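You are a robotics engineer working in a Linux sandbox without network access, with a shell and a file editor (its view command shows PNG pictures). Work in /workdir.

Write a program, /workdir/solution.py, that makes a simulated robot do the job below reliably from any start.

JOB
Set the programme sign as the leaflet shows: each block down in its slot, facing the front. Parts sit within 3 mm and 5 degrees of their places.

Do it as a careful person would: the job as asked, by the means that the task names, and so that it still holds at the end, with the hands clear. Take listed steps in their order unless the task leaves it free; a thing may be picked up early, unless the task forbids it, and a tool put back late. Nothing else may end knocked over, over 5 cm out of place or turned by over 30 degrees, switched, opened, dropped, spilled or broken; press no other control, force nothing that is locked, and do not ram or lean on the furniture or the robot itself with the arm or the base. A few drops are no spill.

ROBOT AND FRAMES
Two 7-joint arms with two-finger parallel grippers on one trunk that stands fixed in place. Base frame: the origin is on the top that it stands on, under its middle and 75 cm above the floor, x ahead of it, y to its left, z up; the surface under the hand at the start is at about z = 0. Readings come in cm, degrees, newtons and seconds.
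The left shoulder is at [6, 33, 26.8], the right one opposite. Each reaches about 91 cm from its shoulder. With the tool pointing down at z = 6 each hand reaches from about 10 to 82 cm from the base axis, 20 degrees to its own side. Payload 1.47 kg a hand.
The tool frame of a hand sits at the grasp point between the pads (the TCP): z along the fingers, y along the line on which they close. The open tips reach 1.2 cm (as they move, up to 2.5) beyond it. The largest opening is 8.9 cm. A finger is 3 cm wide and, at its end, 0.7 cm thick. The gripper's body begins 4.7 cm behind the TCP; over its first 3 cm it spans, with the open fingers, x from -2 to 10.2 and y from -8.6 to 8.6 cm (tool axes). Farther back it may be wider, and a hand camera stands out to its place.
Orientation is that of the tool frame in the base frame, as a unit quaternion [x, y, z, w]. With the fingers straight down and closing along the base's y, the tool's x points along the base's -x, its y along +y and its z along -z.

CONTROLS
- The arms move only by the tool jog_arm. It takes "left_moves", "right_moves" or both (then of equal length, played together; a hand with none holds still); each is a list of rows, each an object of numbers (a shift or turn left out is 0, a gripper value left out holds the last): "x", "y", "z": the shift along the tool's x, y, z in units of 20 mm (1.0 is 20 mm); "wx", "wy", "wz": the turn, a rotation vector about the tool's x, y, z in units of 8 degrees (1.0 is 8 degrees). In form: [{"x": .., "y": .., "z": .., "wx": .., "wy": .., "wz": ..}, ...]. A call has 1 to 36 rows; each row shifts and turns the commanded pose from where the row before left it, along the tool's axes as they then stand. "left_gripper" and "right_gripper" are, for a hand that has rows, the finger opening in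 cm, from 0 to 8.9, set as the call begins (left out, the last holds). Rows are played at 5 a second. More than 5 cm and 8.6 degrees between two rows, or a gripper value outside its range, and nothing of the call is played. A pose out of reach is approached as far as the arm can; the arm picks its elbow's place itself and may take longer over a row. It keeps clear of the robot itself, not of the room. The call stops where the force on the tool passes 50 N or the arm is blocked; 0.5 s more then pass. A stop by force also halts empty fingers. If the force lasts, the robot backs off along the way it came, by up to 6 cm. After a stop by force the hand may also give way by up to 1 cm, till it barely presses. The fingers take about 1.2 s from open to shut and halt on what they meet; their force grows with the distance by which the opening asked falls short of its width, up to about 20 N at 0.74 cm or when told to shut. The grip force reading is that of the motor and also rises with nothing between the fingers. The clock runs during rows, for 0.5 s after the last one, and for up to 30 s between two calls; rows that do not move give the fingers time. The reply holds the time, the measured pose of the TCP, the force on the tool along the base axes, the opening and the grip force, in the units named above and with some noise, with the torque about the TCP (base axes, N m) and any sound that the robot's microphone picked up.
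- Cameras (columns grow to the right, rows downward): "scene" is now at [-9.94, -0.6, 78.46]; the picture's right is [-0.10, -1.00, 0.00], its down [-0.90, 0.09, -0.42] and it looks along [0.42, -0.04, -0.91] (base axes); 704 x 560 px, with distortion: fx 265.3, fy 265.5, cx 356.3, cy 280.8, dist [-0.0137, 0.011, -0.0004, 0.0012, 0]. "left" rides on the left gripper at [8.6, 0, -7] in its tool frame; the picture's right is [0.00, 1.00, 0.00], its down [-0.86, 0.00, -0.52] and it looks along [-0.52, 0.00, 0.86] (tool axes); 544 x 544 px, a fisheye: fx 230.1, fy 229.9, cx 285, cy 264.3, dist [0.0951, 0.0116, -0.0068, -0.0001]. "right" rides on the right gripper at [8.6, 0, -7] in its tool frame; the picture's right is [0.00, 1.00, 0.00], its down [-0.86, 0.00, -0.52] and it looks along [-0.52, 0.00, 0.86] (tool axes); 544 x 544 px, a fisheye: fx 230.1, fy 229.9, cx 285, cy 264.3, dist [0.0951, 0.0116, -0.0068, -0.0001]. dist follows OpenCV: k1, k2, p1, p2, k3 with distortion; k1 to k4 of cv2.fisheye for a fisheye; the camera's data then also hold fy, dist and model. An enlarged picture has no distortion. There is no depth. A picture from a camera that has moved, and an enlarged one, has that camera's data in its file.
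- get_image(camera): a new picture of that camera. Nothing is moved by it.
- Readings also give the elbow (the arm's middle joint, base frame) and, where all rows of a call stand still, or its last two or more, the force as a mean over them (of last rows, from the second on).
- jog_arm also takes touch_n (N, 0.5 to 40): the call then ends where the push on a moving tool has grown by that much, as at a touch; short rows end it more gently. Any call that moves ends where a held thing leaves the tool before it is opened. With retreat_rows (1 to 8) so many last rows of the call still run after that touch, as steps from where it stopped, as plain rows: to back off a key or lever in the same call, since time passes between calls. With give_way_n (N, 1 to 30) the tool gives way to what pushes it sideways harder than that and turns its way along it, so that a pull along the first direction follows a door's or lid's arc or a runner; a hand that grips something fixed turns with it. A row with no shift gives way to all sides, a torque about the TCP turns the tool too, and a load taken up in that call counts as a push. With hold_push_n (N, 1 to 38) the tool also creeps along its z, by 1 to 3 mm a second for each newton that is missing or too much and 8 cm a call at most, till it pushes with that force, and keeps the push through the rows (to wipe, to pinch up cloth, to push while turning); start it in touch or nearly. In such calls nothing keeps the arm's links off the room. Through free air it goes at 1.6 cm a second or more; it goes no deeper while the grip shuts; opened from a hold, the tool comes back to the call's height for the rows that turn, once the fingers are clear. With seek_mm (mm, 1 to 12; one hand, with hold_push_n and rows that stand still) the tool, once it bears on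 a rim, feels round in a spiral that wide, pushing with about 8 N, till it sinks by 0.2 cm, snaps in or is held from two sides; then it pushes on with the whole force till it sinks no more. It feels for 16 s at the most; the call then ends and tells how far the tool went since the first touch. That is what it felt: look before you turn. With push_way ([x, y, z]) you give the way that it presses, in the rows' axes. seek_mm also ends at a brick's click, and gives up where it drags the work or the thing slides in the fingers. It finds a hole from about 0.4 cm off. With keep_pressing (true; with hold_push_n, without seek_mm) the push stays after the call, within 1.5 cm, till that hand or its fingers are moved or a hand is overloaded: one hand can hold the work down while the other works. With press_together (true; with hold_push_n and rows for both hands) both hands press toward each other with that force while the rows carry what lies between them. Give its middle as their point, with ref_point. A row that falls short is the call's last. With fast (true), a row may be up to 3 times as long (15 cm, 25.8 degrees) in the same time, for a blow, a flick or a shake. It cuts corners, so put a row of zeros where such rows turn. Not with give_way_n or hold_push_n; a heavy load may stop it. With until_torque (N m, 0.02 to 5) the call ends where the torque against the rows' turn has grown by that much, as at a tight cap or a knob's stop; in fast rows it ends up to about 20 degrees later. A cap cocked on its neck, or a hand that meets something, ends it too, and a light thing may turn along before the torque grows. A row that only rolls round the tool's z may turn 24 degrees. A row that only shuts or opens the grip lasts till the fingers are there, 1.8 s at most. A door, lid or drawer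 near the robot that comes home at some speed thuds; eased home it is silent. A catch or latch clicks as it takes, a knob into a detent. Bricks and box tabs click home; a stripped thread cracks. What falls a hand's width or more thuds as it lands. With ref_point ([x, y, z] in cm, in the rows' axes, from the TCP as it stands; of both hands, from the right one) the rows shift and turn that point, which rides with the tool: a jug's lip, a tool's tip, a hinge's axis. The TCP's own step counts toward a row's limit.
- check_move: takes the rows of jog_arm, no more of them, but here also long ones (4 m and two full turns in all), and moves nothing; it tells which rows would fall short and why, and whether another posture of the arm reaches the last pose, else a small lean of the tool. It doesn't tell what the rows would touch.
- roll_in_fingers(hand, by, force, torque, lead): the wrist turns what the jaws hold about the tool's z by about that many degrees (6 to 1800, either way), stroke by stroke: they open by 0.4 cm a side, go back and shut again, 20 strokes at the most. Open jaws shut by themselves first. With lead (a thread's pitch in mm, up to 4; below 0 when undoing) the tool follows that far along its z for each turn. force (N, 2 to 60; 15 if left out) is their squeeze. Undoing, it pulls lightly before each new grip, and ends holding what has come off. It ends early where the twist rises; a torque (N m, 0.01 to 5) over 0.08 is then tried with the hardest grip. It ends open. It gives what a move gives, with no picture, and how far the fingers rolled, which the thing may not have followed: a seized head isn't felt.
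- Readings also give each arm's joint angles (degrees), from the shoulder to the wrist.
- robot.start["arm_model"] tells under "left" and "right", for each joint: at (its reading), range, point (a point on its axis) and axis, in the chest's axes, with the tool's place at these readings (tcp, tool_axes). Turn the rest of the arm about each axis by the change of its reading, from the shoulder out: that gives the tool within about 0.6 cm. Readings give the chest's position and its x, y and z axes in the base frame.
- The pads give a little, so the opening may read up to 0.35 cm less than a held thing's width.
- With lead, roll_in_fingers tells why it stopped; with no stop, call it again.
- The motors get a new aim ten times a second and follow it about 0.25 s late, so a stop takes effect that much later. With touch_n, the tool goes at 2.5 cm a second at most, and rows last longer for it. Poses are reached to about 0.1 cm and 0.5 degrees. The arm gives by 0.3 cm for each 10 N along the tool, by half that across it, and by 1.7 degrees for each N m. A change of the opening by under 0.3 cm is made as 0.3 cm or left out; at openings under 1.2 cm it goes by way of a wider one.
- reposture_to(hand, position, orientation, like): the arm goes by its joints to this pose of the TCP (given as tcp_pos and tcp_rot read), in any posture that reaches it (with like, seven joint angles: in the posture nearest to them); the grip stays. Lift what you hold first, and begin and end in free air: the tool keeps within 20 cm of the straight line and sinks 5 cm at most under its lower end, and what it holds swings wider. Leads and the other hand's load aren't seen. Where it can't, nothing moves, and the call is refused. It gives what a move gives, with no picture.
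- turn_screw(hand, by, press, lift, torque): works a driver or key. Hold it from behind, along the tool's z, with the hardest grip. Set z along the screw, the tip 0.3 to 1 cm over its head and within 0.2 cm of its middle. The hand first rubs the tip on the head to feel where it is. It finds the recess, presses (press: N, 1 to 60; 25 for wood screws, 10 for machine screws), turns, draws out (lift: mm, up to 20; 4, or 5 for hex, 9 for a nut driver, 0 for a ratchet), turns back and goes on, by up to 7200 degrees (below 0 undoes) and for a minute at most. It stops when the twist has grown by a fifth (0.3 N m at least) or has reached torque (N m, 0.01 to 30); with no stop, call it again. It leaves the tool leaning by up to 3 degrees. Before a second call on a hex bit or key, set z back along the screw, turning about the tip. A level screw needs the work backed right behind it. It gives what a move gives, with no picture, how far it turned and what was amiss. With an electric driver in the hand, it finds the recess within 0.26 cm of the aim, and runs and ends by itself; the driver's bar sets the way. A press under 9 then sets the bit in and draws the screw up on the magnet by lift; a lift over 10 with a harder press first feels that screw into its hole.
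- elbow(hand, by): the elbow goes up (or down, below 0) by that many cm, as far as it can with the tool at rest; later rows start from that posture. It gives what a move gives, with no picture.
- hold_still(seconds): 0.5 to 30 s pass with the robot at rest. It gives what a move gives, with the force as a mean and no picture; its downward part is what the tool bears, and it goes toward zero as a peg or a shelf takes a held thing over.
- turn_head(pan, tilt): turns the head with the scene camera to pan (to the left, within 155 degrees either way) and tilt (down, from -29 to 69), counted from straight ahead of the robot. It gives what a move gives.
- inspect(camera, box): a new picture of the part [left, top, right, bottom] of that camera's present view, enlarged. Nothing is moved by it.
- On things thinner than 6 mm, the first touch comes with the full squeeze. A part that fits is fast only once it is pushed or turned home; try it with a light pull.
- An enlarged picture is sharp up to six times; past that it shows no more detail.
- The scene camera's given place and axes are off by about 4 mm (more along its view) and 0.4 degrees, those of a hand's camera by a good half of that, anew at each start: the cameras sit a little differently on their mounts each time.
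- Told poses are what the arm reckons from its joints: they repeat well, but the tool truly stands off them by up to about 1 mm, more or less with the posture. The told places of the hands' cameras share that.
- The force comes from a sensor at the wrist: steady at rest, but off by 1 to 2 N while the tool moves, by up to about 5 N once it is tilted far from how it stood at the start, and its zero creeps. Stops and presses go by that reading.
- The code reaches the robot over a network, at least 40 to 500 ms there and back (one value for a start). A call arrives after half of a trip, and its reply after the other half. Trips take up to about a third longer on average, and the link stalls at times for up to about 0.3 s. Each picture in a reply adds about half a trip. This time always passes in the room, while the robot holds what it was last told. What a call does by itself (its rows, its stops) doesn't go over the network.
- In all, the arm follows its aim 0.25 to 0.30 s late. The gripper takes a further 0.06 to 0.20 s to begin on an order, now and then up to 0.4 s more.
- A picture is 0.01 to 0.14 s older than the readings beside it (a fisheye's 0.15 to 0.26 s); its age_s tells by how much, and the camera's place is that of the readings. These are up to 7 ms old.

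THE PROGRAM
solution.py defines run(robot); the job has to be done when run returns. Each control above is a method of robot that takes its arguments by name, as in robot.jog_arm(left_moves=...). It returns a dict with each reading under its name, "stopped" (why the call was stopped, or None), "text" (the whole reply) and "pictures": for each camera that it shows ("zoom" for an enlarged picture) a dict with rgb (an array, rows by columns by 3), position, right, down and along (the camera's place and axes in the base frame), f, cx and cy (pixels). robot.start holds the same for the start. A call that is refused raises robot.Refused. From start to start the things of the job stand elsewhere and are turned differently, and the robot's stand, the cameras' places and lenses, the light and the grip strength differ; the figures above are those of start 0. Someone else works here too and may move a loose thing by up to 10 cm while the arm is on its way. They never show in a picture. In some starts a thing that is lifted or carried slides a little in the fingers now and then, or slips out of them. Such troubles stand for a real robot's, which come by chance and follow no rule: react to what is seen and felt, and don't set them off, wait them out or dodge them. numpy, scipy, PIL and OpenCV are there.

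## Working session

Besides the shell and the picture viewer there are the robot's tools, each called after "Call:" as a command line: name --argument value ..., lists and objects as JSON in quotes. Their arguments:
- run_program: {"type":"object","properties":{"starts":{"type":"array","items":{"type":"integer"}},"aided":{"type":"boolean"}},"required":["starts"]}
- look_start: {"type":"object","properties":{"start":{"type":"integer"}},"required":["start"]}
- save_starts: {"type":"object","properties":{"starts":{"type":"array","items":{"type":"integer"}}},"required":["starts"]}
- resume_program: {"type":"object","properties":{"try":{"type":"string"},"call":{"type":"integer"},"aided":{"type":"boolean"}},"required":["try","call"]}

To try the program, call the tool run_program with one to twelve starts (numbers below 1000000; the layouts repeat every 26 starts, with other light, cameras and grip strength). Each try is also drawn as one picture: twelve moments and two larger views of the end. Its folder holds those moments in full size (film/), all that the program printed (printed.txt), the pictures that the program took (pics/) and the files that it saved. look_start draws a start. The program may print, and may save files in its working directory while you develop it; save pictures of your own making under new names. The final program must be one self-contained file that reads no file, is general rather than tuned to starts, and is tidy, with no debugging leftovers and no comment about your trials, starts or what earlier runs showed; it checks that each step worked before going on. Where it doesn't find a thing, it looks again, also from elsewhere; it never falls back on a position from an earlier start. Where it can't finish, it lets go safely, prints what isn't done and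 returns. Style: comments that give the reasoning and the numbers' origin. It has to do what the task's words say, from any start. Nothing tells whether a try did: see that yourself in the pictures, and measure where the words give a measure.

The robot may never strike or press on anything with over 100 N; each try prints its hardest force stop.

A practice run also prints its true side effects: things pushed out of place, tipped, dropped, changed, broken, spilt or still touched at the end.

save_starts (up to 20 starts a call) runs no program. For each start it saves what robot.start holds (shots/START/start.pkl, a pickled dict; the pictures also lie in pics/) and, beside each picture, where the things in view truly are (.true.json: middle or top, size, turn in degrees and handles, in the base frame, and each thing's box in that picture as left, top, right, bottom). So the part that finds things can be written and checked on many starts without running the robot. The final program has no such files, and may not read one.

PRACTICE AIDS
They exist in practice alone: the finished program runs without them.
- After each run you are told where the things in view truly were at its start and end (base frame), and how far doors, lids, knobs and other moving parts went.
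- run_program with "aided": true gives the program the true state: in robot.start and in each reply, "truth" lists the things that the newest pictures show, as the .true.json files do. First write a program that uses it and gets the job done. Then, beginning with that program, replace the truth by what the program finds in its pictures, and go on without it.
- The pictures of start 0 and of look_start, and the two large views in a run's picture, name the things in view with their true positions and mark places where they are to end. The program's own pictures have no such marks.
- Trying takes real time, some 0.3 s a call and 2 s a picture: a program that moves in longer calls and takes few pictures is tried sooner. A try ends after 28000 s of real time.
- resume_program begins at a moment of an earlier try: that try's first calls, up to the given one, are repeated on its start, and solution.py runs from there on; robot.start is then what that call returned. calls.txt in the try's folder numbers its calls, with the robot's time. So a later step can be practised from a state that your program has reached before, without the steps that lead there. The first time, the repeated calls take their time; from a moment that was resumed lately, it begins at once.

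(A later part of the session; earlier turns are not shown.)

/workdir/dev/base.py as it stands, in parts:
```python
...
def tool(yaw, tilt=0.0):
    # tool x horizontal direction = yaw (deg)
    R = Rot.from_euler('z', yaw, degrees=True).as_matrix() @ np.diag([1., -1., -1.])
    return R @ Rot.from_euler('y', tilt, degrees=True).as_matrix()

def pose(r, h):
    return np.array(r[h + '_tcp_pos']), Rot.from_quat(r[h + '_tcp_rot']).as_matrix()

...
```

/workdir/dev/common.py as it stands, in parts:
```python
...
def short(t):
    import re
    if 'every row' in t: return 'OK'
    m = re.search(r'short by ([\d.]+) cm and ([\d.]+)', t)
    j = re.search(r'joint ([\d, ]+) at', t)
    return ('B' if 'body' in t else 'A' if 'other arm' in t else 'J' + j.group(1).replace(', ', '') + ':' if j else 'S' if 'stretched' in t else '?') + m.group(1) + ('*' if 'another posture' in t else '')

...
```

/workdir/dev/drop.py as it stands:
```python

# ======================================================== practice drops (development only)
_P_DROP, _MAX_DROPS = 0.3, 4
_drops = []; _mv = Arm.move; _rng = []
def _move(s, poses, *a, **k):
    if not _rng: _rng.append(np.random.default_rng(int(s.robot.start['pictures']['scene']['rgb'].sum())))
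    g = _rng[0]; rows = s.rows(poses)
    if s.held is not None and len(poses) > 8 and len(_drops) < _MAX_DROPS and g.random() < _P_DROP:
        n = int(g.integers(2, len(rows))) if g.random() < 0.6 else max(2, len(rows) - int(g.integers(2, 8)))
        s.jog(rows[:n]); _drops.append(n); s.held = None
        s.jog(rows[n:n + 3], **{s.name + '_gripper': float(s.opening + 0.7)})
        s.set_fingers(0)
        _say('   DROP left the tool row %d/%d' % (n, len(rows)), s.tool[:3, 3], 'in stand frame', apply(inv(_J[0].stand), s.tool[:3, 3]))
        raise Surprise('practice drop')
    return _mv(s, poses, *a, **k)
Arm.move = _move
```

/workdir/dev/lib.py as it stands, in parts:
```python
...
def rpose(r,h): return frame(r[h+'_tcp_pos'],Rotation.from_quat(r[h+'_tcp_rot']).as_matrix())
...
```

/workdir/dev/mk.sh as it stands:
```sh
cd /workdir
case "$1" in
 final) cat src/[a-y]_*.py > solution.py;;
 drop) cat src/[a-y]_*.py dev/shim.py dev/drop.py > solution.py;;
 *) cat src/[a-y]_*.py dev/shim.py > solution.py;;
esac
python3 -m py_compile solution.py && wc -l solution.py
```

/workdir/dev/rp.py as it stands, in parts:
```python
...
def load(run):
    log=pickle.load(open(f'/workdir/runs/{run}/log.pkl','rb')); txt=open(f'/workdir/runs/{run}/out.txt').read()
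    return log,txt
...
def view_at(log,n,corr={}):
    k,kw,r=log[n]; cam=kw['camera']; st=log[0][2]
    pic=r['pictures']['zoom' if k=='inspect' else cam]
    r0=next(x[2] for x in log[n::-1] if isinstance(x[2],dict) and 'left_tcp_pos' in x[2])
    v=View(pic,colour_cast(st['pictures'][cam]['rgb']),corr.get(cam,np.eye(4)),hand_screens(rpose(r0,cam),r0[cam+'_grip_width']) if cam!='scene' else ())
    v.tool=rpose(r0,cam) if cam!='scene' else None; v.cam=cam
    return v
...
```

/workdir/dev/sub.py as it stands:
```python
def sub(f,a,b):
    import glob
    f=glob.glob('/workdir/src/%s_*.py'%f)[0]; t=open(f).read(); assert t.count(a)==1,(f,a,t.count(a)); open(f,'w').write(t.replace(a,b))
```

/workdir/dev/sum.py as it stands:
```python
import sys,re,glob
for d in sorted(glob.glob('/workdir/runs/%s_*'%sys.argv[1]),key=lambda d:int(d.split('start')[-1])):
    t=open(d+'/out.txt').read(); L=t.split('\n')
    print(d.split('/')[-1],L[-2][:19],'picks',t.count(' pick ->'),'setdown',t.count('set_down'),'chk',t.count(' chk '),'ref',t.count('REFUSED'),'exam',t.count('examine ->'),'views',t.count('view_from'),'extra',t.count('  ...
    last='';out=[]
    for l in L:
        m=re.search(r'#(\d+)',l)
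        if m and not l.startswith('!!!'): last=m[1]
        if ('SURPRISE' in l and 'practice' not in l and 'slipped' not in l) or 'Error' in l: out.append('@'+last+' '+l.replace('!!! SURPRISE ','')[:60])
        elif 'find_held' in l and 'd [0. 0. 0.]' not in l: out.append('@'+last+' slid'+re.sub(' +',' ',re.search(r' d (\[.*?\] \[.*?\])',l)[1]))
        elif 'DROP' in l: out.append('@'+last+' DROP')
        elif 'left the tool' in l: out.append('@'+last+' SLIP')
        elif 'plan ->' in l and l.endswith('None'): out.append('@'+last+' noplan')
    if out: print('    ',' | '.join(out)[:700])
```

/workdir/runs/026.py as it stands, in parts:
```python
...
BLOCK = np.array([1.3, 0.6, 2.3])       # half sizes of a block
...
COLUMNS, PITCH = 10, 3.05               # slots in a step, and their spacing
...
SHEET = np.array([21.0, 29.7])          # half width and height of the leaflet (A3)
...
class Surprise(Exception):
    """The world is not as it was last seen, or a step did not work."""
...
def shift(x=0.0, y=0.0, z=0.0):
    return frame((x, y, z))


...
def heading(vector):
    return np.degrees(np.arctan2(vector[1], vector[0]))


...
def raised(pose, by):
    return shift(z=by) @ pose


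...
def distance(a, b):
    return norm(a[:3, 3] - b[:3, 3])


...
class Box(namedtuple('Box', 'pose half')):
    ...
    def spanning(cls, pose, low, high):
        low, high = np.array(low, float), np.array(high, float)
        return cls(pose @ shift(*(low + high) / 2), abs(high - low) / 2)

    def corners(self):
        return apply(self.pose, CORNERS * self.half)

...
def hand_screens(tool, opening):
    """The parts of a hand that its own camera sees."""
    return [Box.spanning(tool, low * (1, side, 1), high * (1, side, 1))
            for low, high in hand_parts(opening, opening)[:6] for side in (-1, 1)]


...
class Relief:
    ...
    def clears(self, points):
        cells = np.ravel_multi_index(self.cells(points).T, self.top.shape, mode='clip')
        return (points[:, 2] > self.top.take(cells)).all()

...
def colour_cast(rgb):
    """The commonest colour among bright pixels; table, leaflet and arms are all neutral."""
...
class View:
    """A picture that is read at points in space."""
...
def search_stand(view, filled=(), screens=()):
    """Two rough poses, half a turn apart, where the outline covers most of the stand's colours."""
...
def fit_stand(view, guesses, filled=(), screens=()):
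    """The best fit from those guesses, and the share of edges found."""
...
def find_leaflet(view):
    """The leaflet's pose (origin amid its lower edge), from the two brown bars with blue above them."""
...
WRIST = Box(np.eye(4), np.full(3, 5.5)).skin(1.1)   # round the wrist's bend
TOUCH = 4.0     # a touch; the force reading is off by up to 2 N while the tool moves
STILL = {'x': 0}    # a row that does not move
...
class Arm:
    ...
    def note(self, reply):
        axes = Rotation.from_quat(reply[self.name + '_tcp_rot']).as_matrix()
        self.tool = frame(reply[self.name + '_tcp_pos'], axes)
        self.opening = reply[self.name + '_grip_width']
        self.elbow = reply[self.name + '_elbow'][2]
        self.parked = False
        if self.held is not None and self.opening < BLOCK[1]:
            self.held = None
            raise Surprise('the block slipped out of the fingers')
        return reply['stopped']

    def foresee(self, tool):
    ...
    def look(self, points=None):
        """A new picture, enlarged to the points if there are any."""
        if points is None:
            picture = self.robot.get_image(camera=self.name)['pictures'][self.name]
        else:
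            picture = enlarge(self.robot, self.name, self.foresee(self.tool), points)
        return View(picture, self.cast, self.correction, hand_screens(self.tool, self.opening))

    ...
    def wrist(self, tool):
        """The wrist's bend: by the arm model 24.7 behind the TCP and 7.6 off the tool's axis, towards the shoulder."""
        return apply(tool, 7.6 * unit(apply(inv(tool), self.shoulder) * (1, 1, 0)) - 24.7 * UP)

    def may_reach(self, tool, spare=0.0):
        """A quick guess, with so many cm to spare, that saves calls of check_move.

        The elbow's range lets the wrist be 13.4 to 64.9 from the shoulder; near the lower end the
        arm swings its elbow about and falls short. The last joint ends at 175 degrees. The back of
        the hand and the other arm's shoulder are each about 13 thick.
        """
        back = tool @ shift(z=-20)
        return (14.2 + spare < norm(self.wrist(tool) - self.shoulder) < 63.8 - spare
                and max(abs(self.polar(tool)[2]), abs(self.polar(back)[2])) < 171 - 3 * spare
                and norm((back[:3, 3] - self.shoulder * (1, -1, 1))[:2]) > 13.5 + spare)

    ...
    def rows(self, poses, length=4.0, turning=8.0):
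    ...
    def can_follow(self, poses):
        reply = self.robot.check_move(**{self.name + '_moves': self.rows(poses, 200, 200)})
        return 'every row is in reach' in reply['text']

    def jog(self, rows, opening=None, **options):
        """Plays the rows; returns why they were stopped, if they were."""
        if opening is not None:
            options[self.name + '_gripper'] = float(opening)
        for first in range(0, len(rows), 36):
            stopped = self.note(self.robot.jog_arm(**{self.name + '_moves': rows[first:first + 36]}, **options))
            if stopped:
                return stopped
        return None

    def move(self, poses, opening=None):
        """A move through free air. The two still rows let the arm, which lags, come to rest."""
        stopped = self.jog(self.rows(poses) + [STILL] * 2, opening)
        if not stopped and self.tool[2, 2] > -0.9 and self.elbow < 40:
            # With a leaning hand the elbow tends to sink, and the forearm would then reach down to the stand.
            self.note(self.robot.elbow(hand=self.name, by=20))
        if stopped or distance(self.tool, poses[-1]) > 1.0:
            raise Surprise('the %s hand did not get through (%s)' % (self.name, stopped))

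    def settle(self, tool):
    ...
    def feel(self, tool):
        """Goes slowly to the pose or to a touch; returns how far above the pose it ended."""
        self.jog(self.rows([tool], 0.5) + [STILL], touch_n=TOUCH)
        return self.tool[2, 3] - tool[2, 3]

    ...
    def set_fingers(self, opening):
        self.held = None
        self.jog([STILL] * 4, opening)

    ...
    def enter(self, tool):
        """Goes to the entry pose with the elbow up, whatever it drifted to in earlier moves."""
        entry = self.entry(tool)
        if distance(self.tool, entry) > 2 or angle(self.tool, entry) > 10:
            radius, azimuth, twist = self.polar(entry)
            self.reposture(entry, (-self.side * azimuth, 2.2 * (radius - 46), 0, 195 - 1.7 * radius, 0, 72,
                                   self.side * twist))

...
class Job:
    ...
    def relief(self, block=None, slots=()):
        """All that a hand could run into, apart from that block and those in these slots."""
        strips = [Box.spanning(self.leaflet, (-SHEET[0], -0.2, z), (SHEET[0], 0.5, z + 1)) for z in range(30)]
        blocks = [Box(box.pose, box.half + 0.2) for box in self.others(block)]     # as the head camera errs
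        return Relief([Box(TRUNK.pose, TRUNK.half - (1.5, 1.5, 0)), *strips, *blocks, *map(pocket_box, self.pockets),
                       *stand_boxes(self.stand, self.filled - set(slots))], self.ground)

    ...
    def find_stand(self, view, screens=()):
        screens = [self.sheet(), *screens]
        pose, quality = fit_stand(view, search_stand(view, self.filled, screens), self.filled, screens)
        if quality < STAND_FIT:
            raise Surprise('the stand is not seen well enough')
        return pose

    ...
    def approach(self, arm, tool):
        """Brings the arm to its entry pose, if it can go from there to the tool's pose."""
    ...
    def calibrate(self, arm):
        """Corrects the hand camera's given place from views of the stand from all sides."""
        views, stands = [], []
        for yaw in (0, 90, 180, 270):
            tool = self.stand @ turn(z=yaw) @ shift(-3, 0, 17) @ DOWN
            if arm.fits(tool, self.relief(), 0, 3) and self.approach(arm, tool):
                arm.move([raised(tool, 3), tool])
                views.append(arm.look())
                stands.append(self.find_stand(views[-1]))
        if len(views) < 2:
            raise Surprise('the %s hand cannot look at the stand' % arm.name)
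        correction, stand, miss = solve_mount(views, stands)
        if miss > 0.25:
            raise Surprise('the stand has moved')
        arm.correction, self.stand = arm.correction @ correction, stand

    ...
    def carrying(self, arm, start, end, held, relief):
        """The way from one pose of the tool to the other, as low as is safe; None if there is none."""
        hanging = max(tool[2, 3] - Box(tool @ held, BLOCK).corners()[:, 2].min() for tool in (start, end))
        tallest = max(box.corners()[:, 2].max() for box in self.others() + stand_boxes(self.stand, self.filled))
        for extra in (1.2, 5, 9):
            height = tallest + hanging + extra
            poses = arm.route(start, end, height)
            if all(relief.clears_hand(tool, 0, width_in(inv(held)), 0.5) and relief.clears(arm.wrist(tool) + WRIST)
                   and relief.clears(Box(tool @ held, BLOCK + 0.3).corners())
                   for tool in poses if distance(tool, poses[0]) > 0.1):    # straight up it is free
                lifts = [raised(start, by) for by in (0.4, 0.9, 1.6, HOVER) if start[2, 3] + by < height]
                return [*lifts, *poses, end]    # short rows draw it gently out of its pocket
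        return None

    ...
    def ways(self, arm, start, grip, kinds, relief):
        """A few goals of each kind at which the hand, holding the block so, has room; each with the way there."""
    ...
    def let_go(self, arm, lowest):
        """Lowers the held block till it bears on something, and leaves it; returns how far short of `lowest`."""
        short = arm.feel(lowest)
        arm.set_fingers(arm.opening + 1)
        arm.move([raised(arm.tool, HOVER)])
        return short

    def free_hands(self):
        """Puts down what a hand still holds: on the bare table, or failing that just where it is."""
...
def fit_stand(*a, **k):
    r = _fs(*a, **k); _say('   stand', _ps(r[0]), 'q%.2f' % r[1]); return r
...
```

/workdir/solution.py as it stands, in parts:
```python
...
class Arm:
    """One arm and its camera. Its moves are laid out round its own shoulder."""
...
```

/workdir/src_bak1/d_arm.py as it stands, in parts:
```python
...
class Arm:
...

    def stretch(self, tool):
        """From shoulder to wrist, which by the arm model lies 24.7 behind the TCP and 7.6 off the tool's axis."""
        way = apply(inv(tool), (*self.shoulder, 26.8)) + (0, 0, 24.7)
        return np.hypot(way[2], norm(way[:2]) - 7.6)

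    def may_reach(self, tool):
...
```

```bash
cd /workdir; export OMP_NUM_THREADS=1; cp runs/025.py solution.py; python3 dev/sum.py 026 | cut -c1-220; grep -B9 -A4 "did not get" runs/026_start1119/out.txt | cut -c1-210; python3 dev/brief.py 026_start1119 | cut -c1-900; python3 dev/brief.py 026_start1593 | cut -c1-900; python3 - <<'E'
import re
for s in (1356,1672):
    C=[l.split() for l in open(f'/workdir/runs/025_start{s}/calls.txt')]
    t=''.join({'jog_arm':'j','check_move':'c','get_image':'G','inspect':'i','reposture_to':'R'}.get(c[3],'?') for c in C)
    for m in re.finditer('Gii+',t): print(s,m.start()+1,t[max(0,m.start()-45):m.end()+5])
E
```

```text
026_start1119 calls 609 real 506  picks 22 setdown 4 chk 10 ref 0 exam 2 views 6 extra 3
     @330 the right hand did not get through (None) | @334 there is no place to set the block down
026_start1356 calls 492 real 360  picks 17 setdown 0 chk 0 ref 0 exam 1 views 2 extra 0
026_start1593 calls 534 real 343  picks 18 setdown 1 chk 10 ref 0 exam 2 views 6 extra 0
026_start1672 calls 476 real 380  picks 17 setdown 0 chk 0 ref 0 exam 0 views 0 extra 0
#308 t515 find_held d [0. 0. 0.] [-0. -0. -0.] | true letter l block [29.1, 4.2, 13.8] yaw -99.0 tilt 0 est [29.15  4.16 13.77]
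#311 t521 feel -> err [0.1  0.02 0.02]
   #313 jog  TOUCH [27.99, 7.59, 10.06] [0.2, 0.4, 0.4] 1.19 {}
#313 t524 feel -> err [-0.05 -0.03 -0.35]
#317 t530 check_seated -> [ 0.02  0.15 -0.05] [ 0.3 -0.1  1.9] q1.00
#322 t538 plan -> (1, 3) K@[20.86 36.63  3.2 ] [-90.4  -0.1   0. ]P q0.96 ('right', 'w1.2', '[0.  0.  2.2] [180.   -0.1   0. ]', 'SLOT', 'tilt 0')
#326 t547 feel -> err [ 0.06  0.04 -0.04]
#328 t550 pick -> K@[20.91 36.67  3.2 ] [-88.9  -0.   -0.1]P q0.96 w1.19 | true letter k block [20.9, 36.7, 3.2] yaw -89.0 tilt 1
   #330 extra {'right hand out of reach, approached as far as the arm can': 'row 10 (row 10: joint 4 at its end (1 is at the shoulder); short by 1.6 cm and 0.0 degrees)'}
!!! SURPRISE the right hand did not get through (None)
   #331 chk right: row 3, 4, 5, 6, 7, 8, 9, 10, 11, 12 (row 3: joint 4 at its end; short by 2.8 cm and 15.0 degrees; AP)
   #332 chk right: row 3, 4, 5, 6, 7, 8, 9, 10, 11, 12 (row 3: joint 4 at its end; short by 6.9 cm and 7.0 degrees; AP)
   #333 chk right: row 3, 4, 5, 6, 7, 8, 9, 10, 11, 12 (row 3: joint 4 at its end; short by 2.7 cm and 9.0 degrees; AP)
   #334 chk right: row 3, 4, 5, 6, 7, 8, 9, 10, 11, 12 (row 3: joint 4 at its end; short by 5.2 cm and 4.0 degrees; AP)
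330 !the right hand did not get through (N | 334 !there is no place to set the block do | 362 ex _ FD(23.6,31.2,2.0)102~27 q.84 | 366 _ lw4.6>FD(11.0,16.5,0.6)179 | 387 _ rw2.6>up(11.5,15.0,2.3)175 | 422 ex K DOWN(11.6,14.9,2.3)-8 q.87 | 427 K rw1.2>side(36.5,-11.0,1.3)-96 | 444 K rw1.2>up(12.5,15.5,2.3)-15 | 460 K rw1.2>SLOT
81 T lw2.6>up(9.5,11.5,2.3)86 | 99 T rw1.2>SLOT | 369 ex ? up(17.7,39.7,3.2)-92 q.72 | 384 ex K up(17.7,45.6,3.1)-94 q.95
1356 4 jRRGiijRcjG
1356 51 ijRcjGjRcjGjRcjGjRcjGjRjRcjGjRcjGjRcjGjRcjGjRGiiiRccji
1356 302 ijjjjcjGicjjjjjjjjjijRccjijjjjccccccccccjjjjRGiiiRccji
1356 508 jjjjcjGicjjjjjjjijRRccjijjjjcjGicjjjjjjjjjijRGiii
1672 3 RRGiijRcjG
1672 79 RGiRcjGjRcjGjRcjGjRcjGjRRcjGjRcjGjRcjGjRcjGjRGiiiRccji
1672 506 jjjjcjGicjjjjjjjjijRRccjijjjjcjGicjjjjjjjjijRGiii
```

```bash
cd /workdir; export OMP_NUM_THREADS=1; python3 - <<'E'
import pickle,re,numpy as np
np.set_printoptions(precision=1,suppress=True,linewidth=200)
from scipy.spatial.transform import Rotation as R
L=pickle.load(open('runs/026_start1119/log.pkl','rb')); h='right'
print([j['range'] for j in L[0][2]['arm_model'][h]['joints']] if 'joints' in L[0][2]['arm_model'][h] else L[0][2]['arm_model'][h].keys())
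for k in range(318,345):
    a,kw,r=L[k]
    if a in('jog_arm','reposture_to'): print(k,a[:3],len(kw.get(h+'_moves',[])),r[h+'_tcp_pos'],R.from_quat(r[h+'_tcp_rot']).as_euler('ZYX',degrees=True),r[h+'_joint angles'],r[h+'_elbow'],r[h+'_wrist_force'],r[h+'_grip_width'])
    elif a=='check_move': print(k,'chk',len(list(kw.values())[0]),r['text'][:90])
print([{a:round(b,2) for a,b in x.items() if abs(b)>.05} for x in L[330][1]['right_moves']])
E
python3 - <<'E'
import json,glob
for p in sorted(glob.glob('/workdir/runs/025_start1356/pics/*.json'),key=lambda p:int(p.split('/')[-1].split('_')[0])):
    n=int(p.split('/')[-1].split('_')[0])
    if 295<n<345: print(p.split('/')[-1][:-5],json.load(open(p))['position'],end='; ')
E
```

```text
dict_keys(['at', 'range', 'point', 'axis', 'slides', 'tcp', 'tool_axes'])
318 jog 0 [46.14, -46.83, 29.0] [ 16.1  -0.1 180. ] [69.9, -43.9, -66.0, 115.2, -39.4, 87.0, -2.0] [4.08, -52.31, 49.41] [-0.8, -0.2, 0.4] 2.81
319 rep 0 [46.14, -46.82, 29.0] [ 16.1  -0.1 180. ] [69.9, -43.9, -66.0, 115.2, -39.4, 87.0, -2.0] [4.08, -52.31, 49.41] [-0.9, -0.3, 0.4] 2.81
320 rep 0 [12.57, -1.69, 23.96] [ 89.5  -0.  179.7] [75.9, -30.2, 2.1, 143.0, 0.9, 67.2, -12.1] [3.3, -42.91, 54.79] [-0.7, -0.1, 0.4] 2.81
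321 chk 2 every row is in reach
322 chk 18 every row is in reach
323 jog 14 [20.85, 36.61, 10.96] [  89.5    0.1 -179.8] [76.9, 63.3, 2.8, 38.8, -2.3, 78.0, -10.9] [12.21, -5.2, 35.3] [-0.6, -0.2, 0.7] 2.81
325 jog 3 [20.84, 36.67, 8.58] [  91.    -0.  -179.7] [76.7, 64.0, 3.1, 41.6, -2.6, 74.6, -12.3] [12.28, -5.09, 35.03] [-0.7, -0.3, 0.5] 2.81
326 jog 8 [20.95, 36.72, 5.44] [ 91.5  -0.4 179.8] [76.6, 64.5, 3.1, 45.8, -3.0, 69.3, -12.6] [12.4, -5.0, 34.72] [-0.8, -0.2, 0.6] 2.81
327 jog 3 [20.91, 36.69, 5.44] [  91.     0.1 -179.8] [76.5, 65.6, 3.2, 43.7, -2.7, 70.9, -12.3] [12.41, -4.9, 34.1] [-0.9, -0.2, 0.4] 2.81
328 jog 4 [20.92, 36.68, 5.41] [  91.     0.1 -179.8] [76.5, 65.6, 3.2, 43.8, -2.7, 70.9, -12.3] [12.41, -4.9, 34.1] [-0.8, -0.2, 0.4] 1.19
329 chk 15 every row is in reach
330 jog 26 [22.37, 34.13, 15.95] [  90.4    0.2 -179.8] [76.4, 81.7, 2.2, -3.9, -2.1, 102.5, -14.1] [12.8, -3.99, 25.8] [-0.9, 0.0, 0.3] 1.19
331 chk 12 right hand would fall short: row 3, 4, 5, 6, 7, 8, 9, 10, 11, 12 (row 3: joint 4 at its en
332 chk 12 right hand would fall short: row 3, 4, 5, 6, 7, 8, 9, 10, 11, 12 (row 3: joint 4 at its en
333 chk 12 right hand would fall short: row 3, 4, 5, 6, 7, 8, 9, 10, 11, 12 (row 3: joint 4 at its en
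334 chk 12 right hand would fall short: row 3, 4, 5, 6, 7, 8, 9, 10, 11, 12 (row 3: joint 4 at its en
335 jog 28 [22.35, 34.33, 14.02] [  90.3    0.6 -179.8] [76.5, 83.4, 2.2, -3.8, -2.2, 101.1, -14.0] [12.7, -4.11, 24.99] [-0.7, -0.2, 0.3] 1.19
336 jog 4 [22.35, 34.33, 14.02] [  90.3    0.6 -179.8] [76.5, 83.4, 2.2, -3.9, -2.2, 101.1, -14.0] [12.7, -4.11, 24.99] [-0.7, -0.2, 0.5] 2.2
337 jog 4 [22.4, 34.3, 19.68] [  90.3    0.6 -179.8] [76.2, 71.6, 2.2, 8.8, -2.1, 100.2, -13.9] [12.9, -4.42, 31.08] [-0.5, -0.2, 0.6] 2.2
338 jog 11 [22.01, 32.82, 20.18] [  90.3    0.6 -179.8] [76.5, 77.9, 2.1, -4.3, -2.1, 107.1, -14.1] [12.8, -3.99, 27.8] [-0.5, -0.2, 0.7] 2.2
339 rep 0 [46.19, -46.81, 28.96] [ 16.2   0.1 179.8] [70.4, -44.1, -66.1, 115.0, -39.8, 87.3, -1.8] [4.2, -52.4, 49.28] [-0.5, 0.0, 0.5] 2.2
344 rep 0 [46.2, -46.81, 29.0] [ 16.2   0.2 179.7] [70.4, -44.0, -66.1, 115.0, -39.7, 87.3, -1.8] [4.2, -52.31, 49.39] [-0.6, -0.1, 0.6] 2.2
[{'z': -0.2}, {'z': -0.25}, {'z': -0.35}, {'z': -1.0}, {'z': -1.0}, {'z': -1.23}, {'z': -1.23}, {}, {'x': -1.02, 'y': 0.52, 'wz': 0.08}, {'x': -1.01, 'y': 0.53, 'wz': 0.08}, {'x': -1.02, 'y': 0.46, 'wz': 0.08}, {'x': -1.01, 'y': 0.47, 'wz': 0.08}, {'x': -1.02, 'y': 0.4, 'wz': 0.08}, {'x': -1.01, 'y': 0.42, 'wz': 0.08}, {'x': -1.01, 'y': 0.35, 'wz': 0.08}, {'x': -1.01, 'y': 0.36, 'wz': 0.08}, {'x': -1.01, 'y': 0.29, 'wz': 0.08}, {'x': -1.0, 'y': 0.3, 'wz': 0.08}, {'x': -1.0, 'y': 0.24, 'wz': 0.08}, {'x': -1.0, 'y': 0.25, 'wz': 0.08}, {'x': -0.99, 'y': 0.18, 'wz': 0.08}, {'x': -0.99, 'y': 0.19, 'wz': 0.08}, {'x': -1.96, 'y': 0.26, 'wz': 0.16}, {}, {}, {}]
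301_left [25.94, 9.25, 19.36]; 302_zoom [25.94, 9.25, 19.36]; 314_zoom [22.17, 17.89, 22.87]; 320_zoom [21.91, -27.64, 18.01]; 341_scene [-9.78, -0.78, 78.61]; 342_zoom [-9.78, -0.78, 78.61]; 343_zoom [-9.78, -0.78, 78.61]; 344_zoom [-9.78, -0.78, 78.61]; 
```

```bash
cd /workdir; export OMP_NUM_THREADS=1; python3 - <<'E'
C=[l.split() for l in open('/workdir/runs/025_start1672/calls.txt')]
print(''.join({'jog_arm':'j','check_move':'c','get_image':'G','inspect':'i','reposture_to':'R'}.get(c[3],'?') for c in C[:82]))
E
ls runs/025_start1672/pics/*.png | xargs -n1 basename | sort -n | head -16 | tr '\n' ' '; grep -n "stand \[" runs/026_start1672/out.txt | head -12 | cut -c1-90; cat runs/02[2-6]*/out.txt | grep "^   stand \[" | sed 's/.* q//' | sort -n | awk '{a[NR]=$1} END{print NR, a[1],a[2],a[3],a[5],a[10],a[20],a[50],a[100]}'
```

```text
RRGiijRcjGjRcjGjRcjGjRcjGjRjRcjGjRGiRcjGjRcjGjRcjGjRcjGjRRcjGjRcjGjRcjGjRcjGjRGiii
000_left.png 000_right.png 000_scene.png 004_scene.png 005_zoom.png 006_zoom.png 012_left.png 018_left.png 024_left.png 030_left.png 039_right.png 043_scene.png 044_zoom.png 049_left.png 055_left.png 061_left.png 1:   stand [26.22  2.62 -0.52] [-38.9  -0.1  -0.4] q1.00
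2:   stand [26.13  2.86  0.34] [-39.5  -0.2   0.2] q0.97
3:   stand [25.9   2.88  0.42] [-39.5  -0.    0. ] q0.99
4:   stand [25.88  2.64  0.38] [-39.6  -0.2  -0.1] q1.00
5:   stand [26.05  2.6   0.41] [-39.5  -0.2  -0.2] q0.98
6:#25 t40 calibrate -> left [ 0.12 -0.17  0.35] [ 0.   0.1 -0. ] stand [25.98  2.76  0.  ]
7:   stand [25.83  2.96 -1.  ] [-39.3  -0.1   0.3] q0.95
8:   stand [25.84  2.58 -0.94] [-39.4   0.1   0.1] q0.92
9:   stand [26.23  2.61 -0.99] [-39.5   0.   -0.1] q0.92
10:   stand [26.17  2.93 -0.94] [-39.3  -0.1  -0.3] q0.99
11:#47 t75 calibrate -> right [-0.03  0.25 -0.97] [ 0.1  0.1 -0.1] stand [26.02  2.77  0. 
12:   stand [26.22  2.63 -0.51] [-38.9  -0.2  -0.5] q0.99
666 0.72 0.73 0.78 0.78 0.81 0.85 0.88 0.91
```

```bash
cd /workdir/dev; export OMP_NUM_THREADS=1; cat lib.py | head -20; python3 - <<'E'
from rp import *
import json,cv2
def pic(n):
    d=json.load(open(f'/workdir/runs/025_start1672/pics/{n}.json')); d['rgb']=cv2.imread(f'/workdir/runs/025_start1672/pics/{n}.png')[...,::-1].copy(); return d
log,txt=load('026_start1672'); st=log[0][2]
mount=inv(rpose(st,'right'))@View(st['pictures']['right'],np.ones(3)).pose
v=View(pic('039_right'),colour_cast(st['pictures']['right']['rgb'])); v.screens=hand_screens(v.pose@inv(mount),2.8)
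sheet=Box.spanning(find_leaflet(View(st['pictures']['scene'],colour_cast(st['pictures']['scene']['rgb']))), (-SHEET[0], -0.2, 0), (SHEET[0], 0.5, SHEET[1]))
G=search_stand(v,(),[sheet])
P=lambda T:(T[:3,3].round(2),round(heading(T[:3,0]),1))
for g in G:
    print(P(g),[(P(r[0]),round(r[1],2)) for r in [fit_stand(v,[raised(g,z)],(),[sheet]) for z in (0,-.7,.7)]])
cv2.imwrite('a.png',cv2.imread('/workdir/runs/025_start1672/pics/039_right.png'))
E
cat ../runs/0[12]*/out.txt | grep "calibrate ->" | sed 's/.*-> [a-z]* \[//; s/\].*//' | sort -u | awk '{print $3}' | sort -n | awk '{a[NR]=$1} END{print NR, a[1],a[2],a[3],a[10],a[NR-10],a[NR-2],a[NR-1],a[NR]}'
```

```text
import sys,glob,pickle,time
src=''.join(open(f).read() for f in sorted(glob.glob('/workdir/src/[a-y]_*.py')))
exec(compile(src,'solution','exec'))
np.set_printoptions(precision=2,suppress=True,linewidth=170)
def tpose(t): return shift(*t['centre'])@turn(z=t['yaw'])
def rpose(r,h): return frame(r[h+'_tcp_pos'],Rotation.from_quat(r[h+'_tcp_rot']).as_matrix())
def load11(s):
    log=pickle.load(open(f'/workdir/runs/011_start{s}/log.pkl','rb'))
    st=log[0][1]; cast={k:colour_cast(p['rgb']) for k,p in st['pictures'].items()}
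    out=[]; r0=st; cam='scene'
    for t,r in log[1:]:
        if 'left_tcp_pos' in r: r0=r
        for k,p in r['pictures'].items():
            if k!='zoom': cam=k
            sc=hand_screens(rpose(r0,cam),r0[cam+"_grip_width"]) if cam!='scene' else ()
            v=View(p,cast[cam],screens=sc); v.cam=cam; v.zoom=k=='zoom'; v.r=r0; v.cast=cast[cam]
            out.append(v)
    truth=[r['truth'] for t,r in log if r.get('truth')][0]
    return out,truth
def draw(view,boxes,im=None,col=(0,255,0),k=1):
(array([26.9 ,  1.97,  0.  ]), np.float64(-40.0)) [((array([25.83,  2.96, -0.99]), np.float64(-39.4)), np.float64(0.94)), ((array([27.35,  1.71, -0.97]), np.float64(-39.4)), np.float64(0.58)), ((array([25.83,  2.96, -0.98]), np.float64(-39.4)), np.float64(0.94))]
(array([30.7 ,  0.57,  0.  ]), np.float64(139.0)) [((array([30.23,  0.71, -0.42]), np.float64(140.5)), np.float64(0.38)), ((array([30.76,  0.34, -0.56]), np.float64(140.5)), np.float64(0.4)), ((array([30.42,  0.21,  0.39]), np.float64(140.6)), np.float64(0.38))]
116 -1.03 -1.01 -0.97 -0.45 0.42 0.48 0.48 0.65
```

```bash
cd /workdir/dev; export OMP_NUM_THREADS=1; python3 - <<'E'
from sub import sub
sub('e','''        pose, quality = fit_stand(view, search_stand(view, self.filled, screens), self.filled, screens)
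''','''        # The rough pose can be half a slot off, and the fit would then lock on to the neighbouring slots.
        guesses = [rough @ shift(x=PITCH * part) for rough in search_stand(view, self.filled, screens)
                   for part in (0, -0.4, 0.4)]
        pose, quality = fit_stand(view, guesses, self.filled, screens)
''')
sub('e','''                views.append(arm.look())
                stands.append(self.find_stand(views[-1]))
''','''                view = arm.look()
                with contextlib.suppress(Surprise):     # the other sides may do
                    stands.append(self.find_stand(view))
                    views.append(view)
''')
sub('d','''    def may_reach(self, tool, spare=0.0):
''','''    def stretch(self, tool):
        return norm(self.wrist(tool) - self.shoulder)

    def may_reach(self, tool, spare=0.0):
''')
sub('d','''        return (14.2 + spare < norm(self.wrist(tool) - self.shoulder) < 63.8 - spare
''','''        return (14.2 + spare < self.stretch(tool) < STRETCH - spare
''')
sub('d','''        The elbow's range lets the wrist be 13.4 to 64.9 from the shoulder; near the lower end the
        arm swings its elbow about and falls short. The last joint ends at 175 degrees. The back of
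        the hand and the other arm's shoulder are each about 13 thick.
''','''        The elbow's range lets the wrist come within 13.4 of the shoulder; near that the arm swings
        its elbow about and falls short. The last joint ends at 175 degrees. The back of the hand
        and the other arm's shoulder are each about 13 thick.
''')
sub('d','''TOUCH = 4.0 ''','''STRETCH = 63.8  # from shoulder to wrist; at 64.9 the elbow is straight, and may pass over and lock the arm
TOUCH = 4.0 ''')
sub('e','''                   and relief.clears(Box(tool @ held, BLOCK + 0.3).corners())
''','''                   and relief.clears(Box(tool @ held, BLOCK + 0.3).corners()) and arm.stretch(tool) < STRETCH + 0.4
''')
sub('d','''        self.parked = False
        if self.held''','''        self.stopped, self.parked = reply['stopped'], False
        if self.held''')
sub('d','''            raise Surprise('the block slipped out of the fingers')
        return reply['stopped']
''','''            raise Surprise('the block slipped out of the fingers')
''')
sub('d','''        """Plays the rows; returns why they were stopped, if they were."""
''','''        """Plays the rows, as many calls as it takes, unless one is stopped."""
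''')
sub('d','''            stopped = self.note(self.robot.jog_arm(**{self.name + '_moves': rows[first:first + 36]}, **options))
            if stopped:
                return stopped
        return None
''','''            self.note(self.robot.jog_arm(**{self.name + '_moves': rows[first:first + 36]}, **options))
            if self.stopped:
                break
''')
sub('d','''        stopped = self.jog(self.rows(poses) + [STILL] * 2, opening)
        if not stopped and self.tool[2, 2] > -0.9''','''        self.jog(self.rows(poses) + [STILL] * 2, opening)
        if not self.stopped and self.tool[2, 2] > -0.9''')
sub('d','''        if stopped or distance(self.tool, poses[-1]) > 1.0:
            raise Surprise('the %s hand did not get through (%s)' % (self.name, stopped))
''','''        if self.stopped or distance(self.tool, poses[-1]) > 1.0:
            raise Surprise('the %s hand did not get through (%s)' % (self.name, self.stopped or 'it fell short'))
''')
sub('e','''        short = arm.feel(lowest)
        arm.set_fingers(arm.opening + 1)
''','''        short = arm.feel(lowest)
        if short > 0.5 and not arm.stopped:     # it is still in the air
            arm.enter(arm.tool)
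            raise Surprise('the block cannot be lowered there')
        arm.set_fingers(arm.opening + 1)
''')
E
python3 - <<'E'
import pickle
L=pickle.load(open('/workdir/runs/026_start1119/log.pkl','rb'))
print('stopped' in L[0][2], L[0][2].get('stopped'), {a:('stopped' in r, r.get('stopped')) for a,k,r in L if isinstance(r,dict) and a!='jog_arm'})
import glob,collections
c=collections.Counter()
for f in glob.glob('/workdir/runs/022_start[02]/log.pkl')+glob.glob('/workdir/runs/023_start30/log.pkl'):
    for a,k,r in pickle.load(open(f,'rb')):
        if a=='elbow': c[str(r['stopped'])[:80] if isinstance(r,dict) else r[:80]]+=1
print(c)
E
grep -n "stopped" ../src/*.py | cut -c1-150; awk 'length>120{print FILENAME":"FNR": "length}' ../src/*.py
```

```text
True None {'start': (True, None), 'reposture_to': (True, None), 'get_image': (True, None), 'inspect': (True, None), 'check_move': (True, None)}
Counter({'None': 4})
../src/d_arm.py:43:        self.stopped, self.parked = reply['stopped'], False
../src/d_arm.py:124:        """Plays the rows, as many calls as it takes, unless one is stopped."""
../src/d_arm.py:129:            if self.stopped:
../src/d_arm.py:135:        if not self.stopped and self.tool[2, 2] > -0.9 and self.elbow < 40:
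../src/d_arm.py:138:        if self.stopped or distance(self.tool, poses[-1]) > 1.0:
../src/d_arm.py:139:            raise Surprise('the %s hand did not get through (%s)' % (self.name, self.stopped or 'it fell short'))
../src/e_job.py:494:        if short > 0.5 and not arm.stopped:     # it is still in the air
```

```bash
cd /workdir/dev; export OMP_NUM_THREADS=1; python3 - <<'E'
from sub import sub
sub('e',''' and arm.stretch(tool) < STRETCH + 0.4
''','''
''')
sub('d','''STRETCH = 63.8  # from shoulder to wrist; at 64.9 the elbow is straight, and may pass over and lock the arm
''','''STRETCH = 64.6  # the most from shoulder to wrist; at 64.9 the elbow is straight, and may pass over and lock
''')
sub('d','''self.stretch(tool) < STRETCH - spare''','''self.stretch(tool) < STRETCH - 0.8 - spare''')
sub('d','''    def can_follow(self, poses):
''','''    def can_follow(self, poses):
        if max(map(self.stretch, poses)) > STRETCH:
            return False
''')
sub('e','''                for goal, way in self.ways(arm, tool, grip, kinds, relief):
                    if not self.approach(arm, tool):
''','''                for goal, way in self.ways(arm, tool, grip, kinds, relief):
                    if max(map(arm.stretch, way)) > STRETCH - 0.4:      # the block may be that much farther off
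                        continue
                    if not self.approach(arm, tool):
''')
E
cat v3.py | head -30; time python3 v3.py 2>&1 | tail -30 | cut -c1-200
```

```text
# offline planning over true layouts
from sim import *
def one(s):
    j=world(s); out=[]; t00=time.time()
    for a in j.arms:
        n=sum(a.fits(j.stand @ turn(z=yaw) @ shift(-3, 0, 17) @ DOWN, j.relief(), 0, 3) for yaw in (0,90,180,270)); out.append('%s%d'%(a.name[0],n))
    for slot in sorted(NAMES):
        c=[b for b in j.blocks if slot in b.slots]
        if c:
            b=j.block_for(slot); t0=time.time(); p=j.plan(b,slot); dt=time.time()-t0
            if p is None: out.append('%s NONE%s'%(NAMES[slot],b.pose[:2,3]))
            else:
                (arm,g,w),goal=p; tilt=np.degrees(np.arccos(min(1,-g[2,2])))
                if goal is not None or tilt>5 or w<2.5: out.append('%s%s %s w%.1f t%.0f%s'%(NAMES[slot],b.pose[:2,3].round().astype(int),arm.name[0],w,tilt,'' if goal is None else ' STAGE z%.1f %.0fs'%(goal[2,3],dt)))
            j.blocks.remove(b)
        j.filled.add(slot)
    return '%d (%.0fs): '%(s,time.time()-t00)+' | '.join(out)
if __name__=='__main__':
    for o in Pool(2).map(one,range(26)): print(o)
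0 (2s): l4 | r3 | A[ 23 -36] r w2.8 t30 | :[ 23 -42] r w2.8 t15
1 (2s): l4 | r4 | K[21 37] r w2.8 t15
2 (2s): l4 | r4 | K[22 37] r w2.8 t15
3 (2s): l4 | r4 | A[ 20 -41] r w2.8 t15 | :[ 20 -47] r w2.8 t15
4 (2s): l4 | r4 | :[ 22 -42] r w2.8 t15 | A[ 22 -36] r w2.8 t30
5 (2s): l4 | r3 | :[ 19 -40] r w2.8 t30
6 (2s): l4 | r3 | A[ 19 -31] l w2.8 t15 | :[ 19 -37] r w2.8 t30
7 (2s): l4 | r4 | T[18 34] r w2.8 t30 | E[25 43] r w2.8 t15 | A[ 16 -15] r w2.8 t15 | :[ 16 -26] l w2.8 t15 | K[18 46] l w2.8 t15
8 (2s): l4 | r4 | K[22 37] r w2.8 t15 | 9[ 26 -38] r w2.8 t15 | :[ 19 -35] l w2.8 t15
9 (2s): l4 | r4 | K[22 37] r w2.8 t15 | :[ 22 -36] r w2.8 t30
10 (2s): l4 | r3 | :[ 20 -41] r w2.8 t15
11 (2s): l4 | r4 | K[22 42] l w2.8 t15
12 (2s): l4 | r4 | K[22 37] r w2.8 t15 | :[ 22 -37] r w2.8 t30
13 (5s): l4 | r4 | A[ 17 -30] l w2.8 t15 | :[ 17 -42] r w2.8 t30 STAGE z2.3 3s | A[ 17 -36] r w2.8 t30 | K[17 31] r w2.8 t15
14 (2s): l4 | r3 | K[19 37] l w2.8 t30 | :[ 22 -37] l w2.8 t15
15 (2s): l4 | r3 | T[23 23] l w2.8 t15 | :[ 22 -37] r w2.8 t30
16 (2s): l4 | r4 | :[ 23 -36] r w2.8 t15
17 (2s): l3 | r4 | K[19 37] l w2.8 t30 | :[ 22 -37] l w2.8 t15
18 (2s): l3 | r4 | K[22 36] r w2.8 t15
19 (2s): l4 | r4 | :[ 22 -37] r w2.8 t30 | K[22 37] r w2.8 t15
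20 (2s): l4 | r4 | A[ 22 -36] r w2.8 t30 | :[ 23 -41] r w2.8 t15
21 (2s): l3 | r4 | 0[ 37 -41] r w2.8 t15 | A[ 22 -41] r w2.8 t15
22 (3s): l3 | r4 | A[ 17 -25] l w2.8 t15 | :[ 17 -37] l w2.8 t45 | A[ 17 -31] r w2.8 t45 | L[24 40] l w2.8 t15 | K[17 37] r w2.8 t45 | 9[ 24 -40] r w2.8 t15
23 (2s): l4 | r4 | :[ 21 -41] r w2.8 t15
24 (5s): l4 | r4 | A[ 17 -30] l w2.8 t15 | :[ 18 -42] r w2.8 t30 STAGE z2.3 3s | A[ 17 -36] r w2.8 t30 | K[17 31] r w2.8 t30
25 (2s): l4 | r4 | A[ 20 -40] r w2.8 t30 | :[ 20 -45] r w2.8 t15
real	0m33.489s
user	1m2.236s
sys	0m0.294s
```

```bash
cd /workdir; cat > dev/stuck.py <<'E'

# practice: once, the hand cannot be lowered and finds no way to a place
_mv3 = Arm.move; _st = [0]; _fl = Arm.feel; _cf = Arm.can_follow; _rp = Arm.reposture
def _move3(s, poses, *a, **k):
    if s.held is not None and len(poses) > 8 and _st[0] == 0:
        s.jog(s.rows(poses[:7])); _st[0] = 1; raise Surprise('practice: stuck')
    return _mv3(s, poses, *a, **k)
def _feel3(s, t):
    if _st[0] == 1: s.jog([STILL]); return s.tool[2, 3] - t[2, 3]
    return _fl(s, t)
def _rp3(s, *a):
    if _st[0] == 1: _st[0] = 2
    return _rp(s, *a)
Arm.move, Arm.feel, Arm.reposture = _move3, _feel3, _rp3
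Arm.can_follow = lambda s, p: _st[0] != 1 and _cf(s, p)
E
sh dev/mk.sh drop; cat dev/stuck.py >> solution.py; sed -i 's/_P_DROP, _MAX_DROPS = 0.3, 4/_P_DROP, _MAX_DROPS = 0.15, 2/' solution.py; cp solution.py runs/027.py
```

```text
1657 solution.py
```

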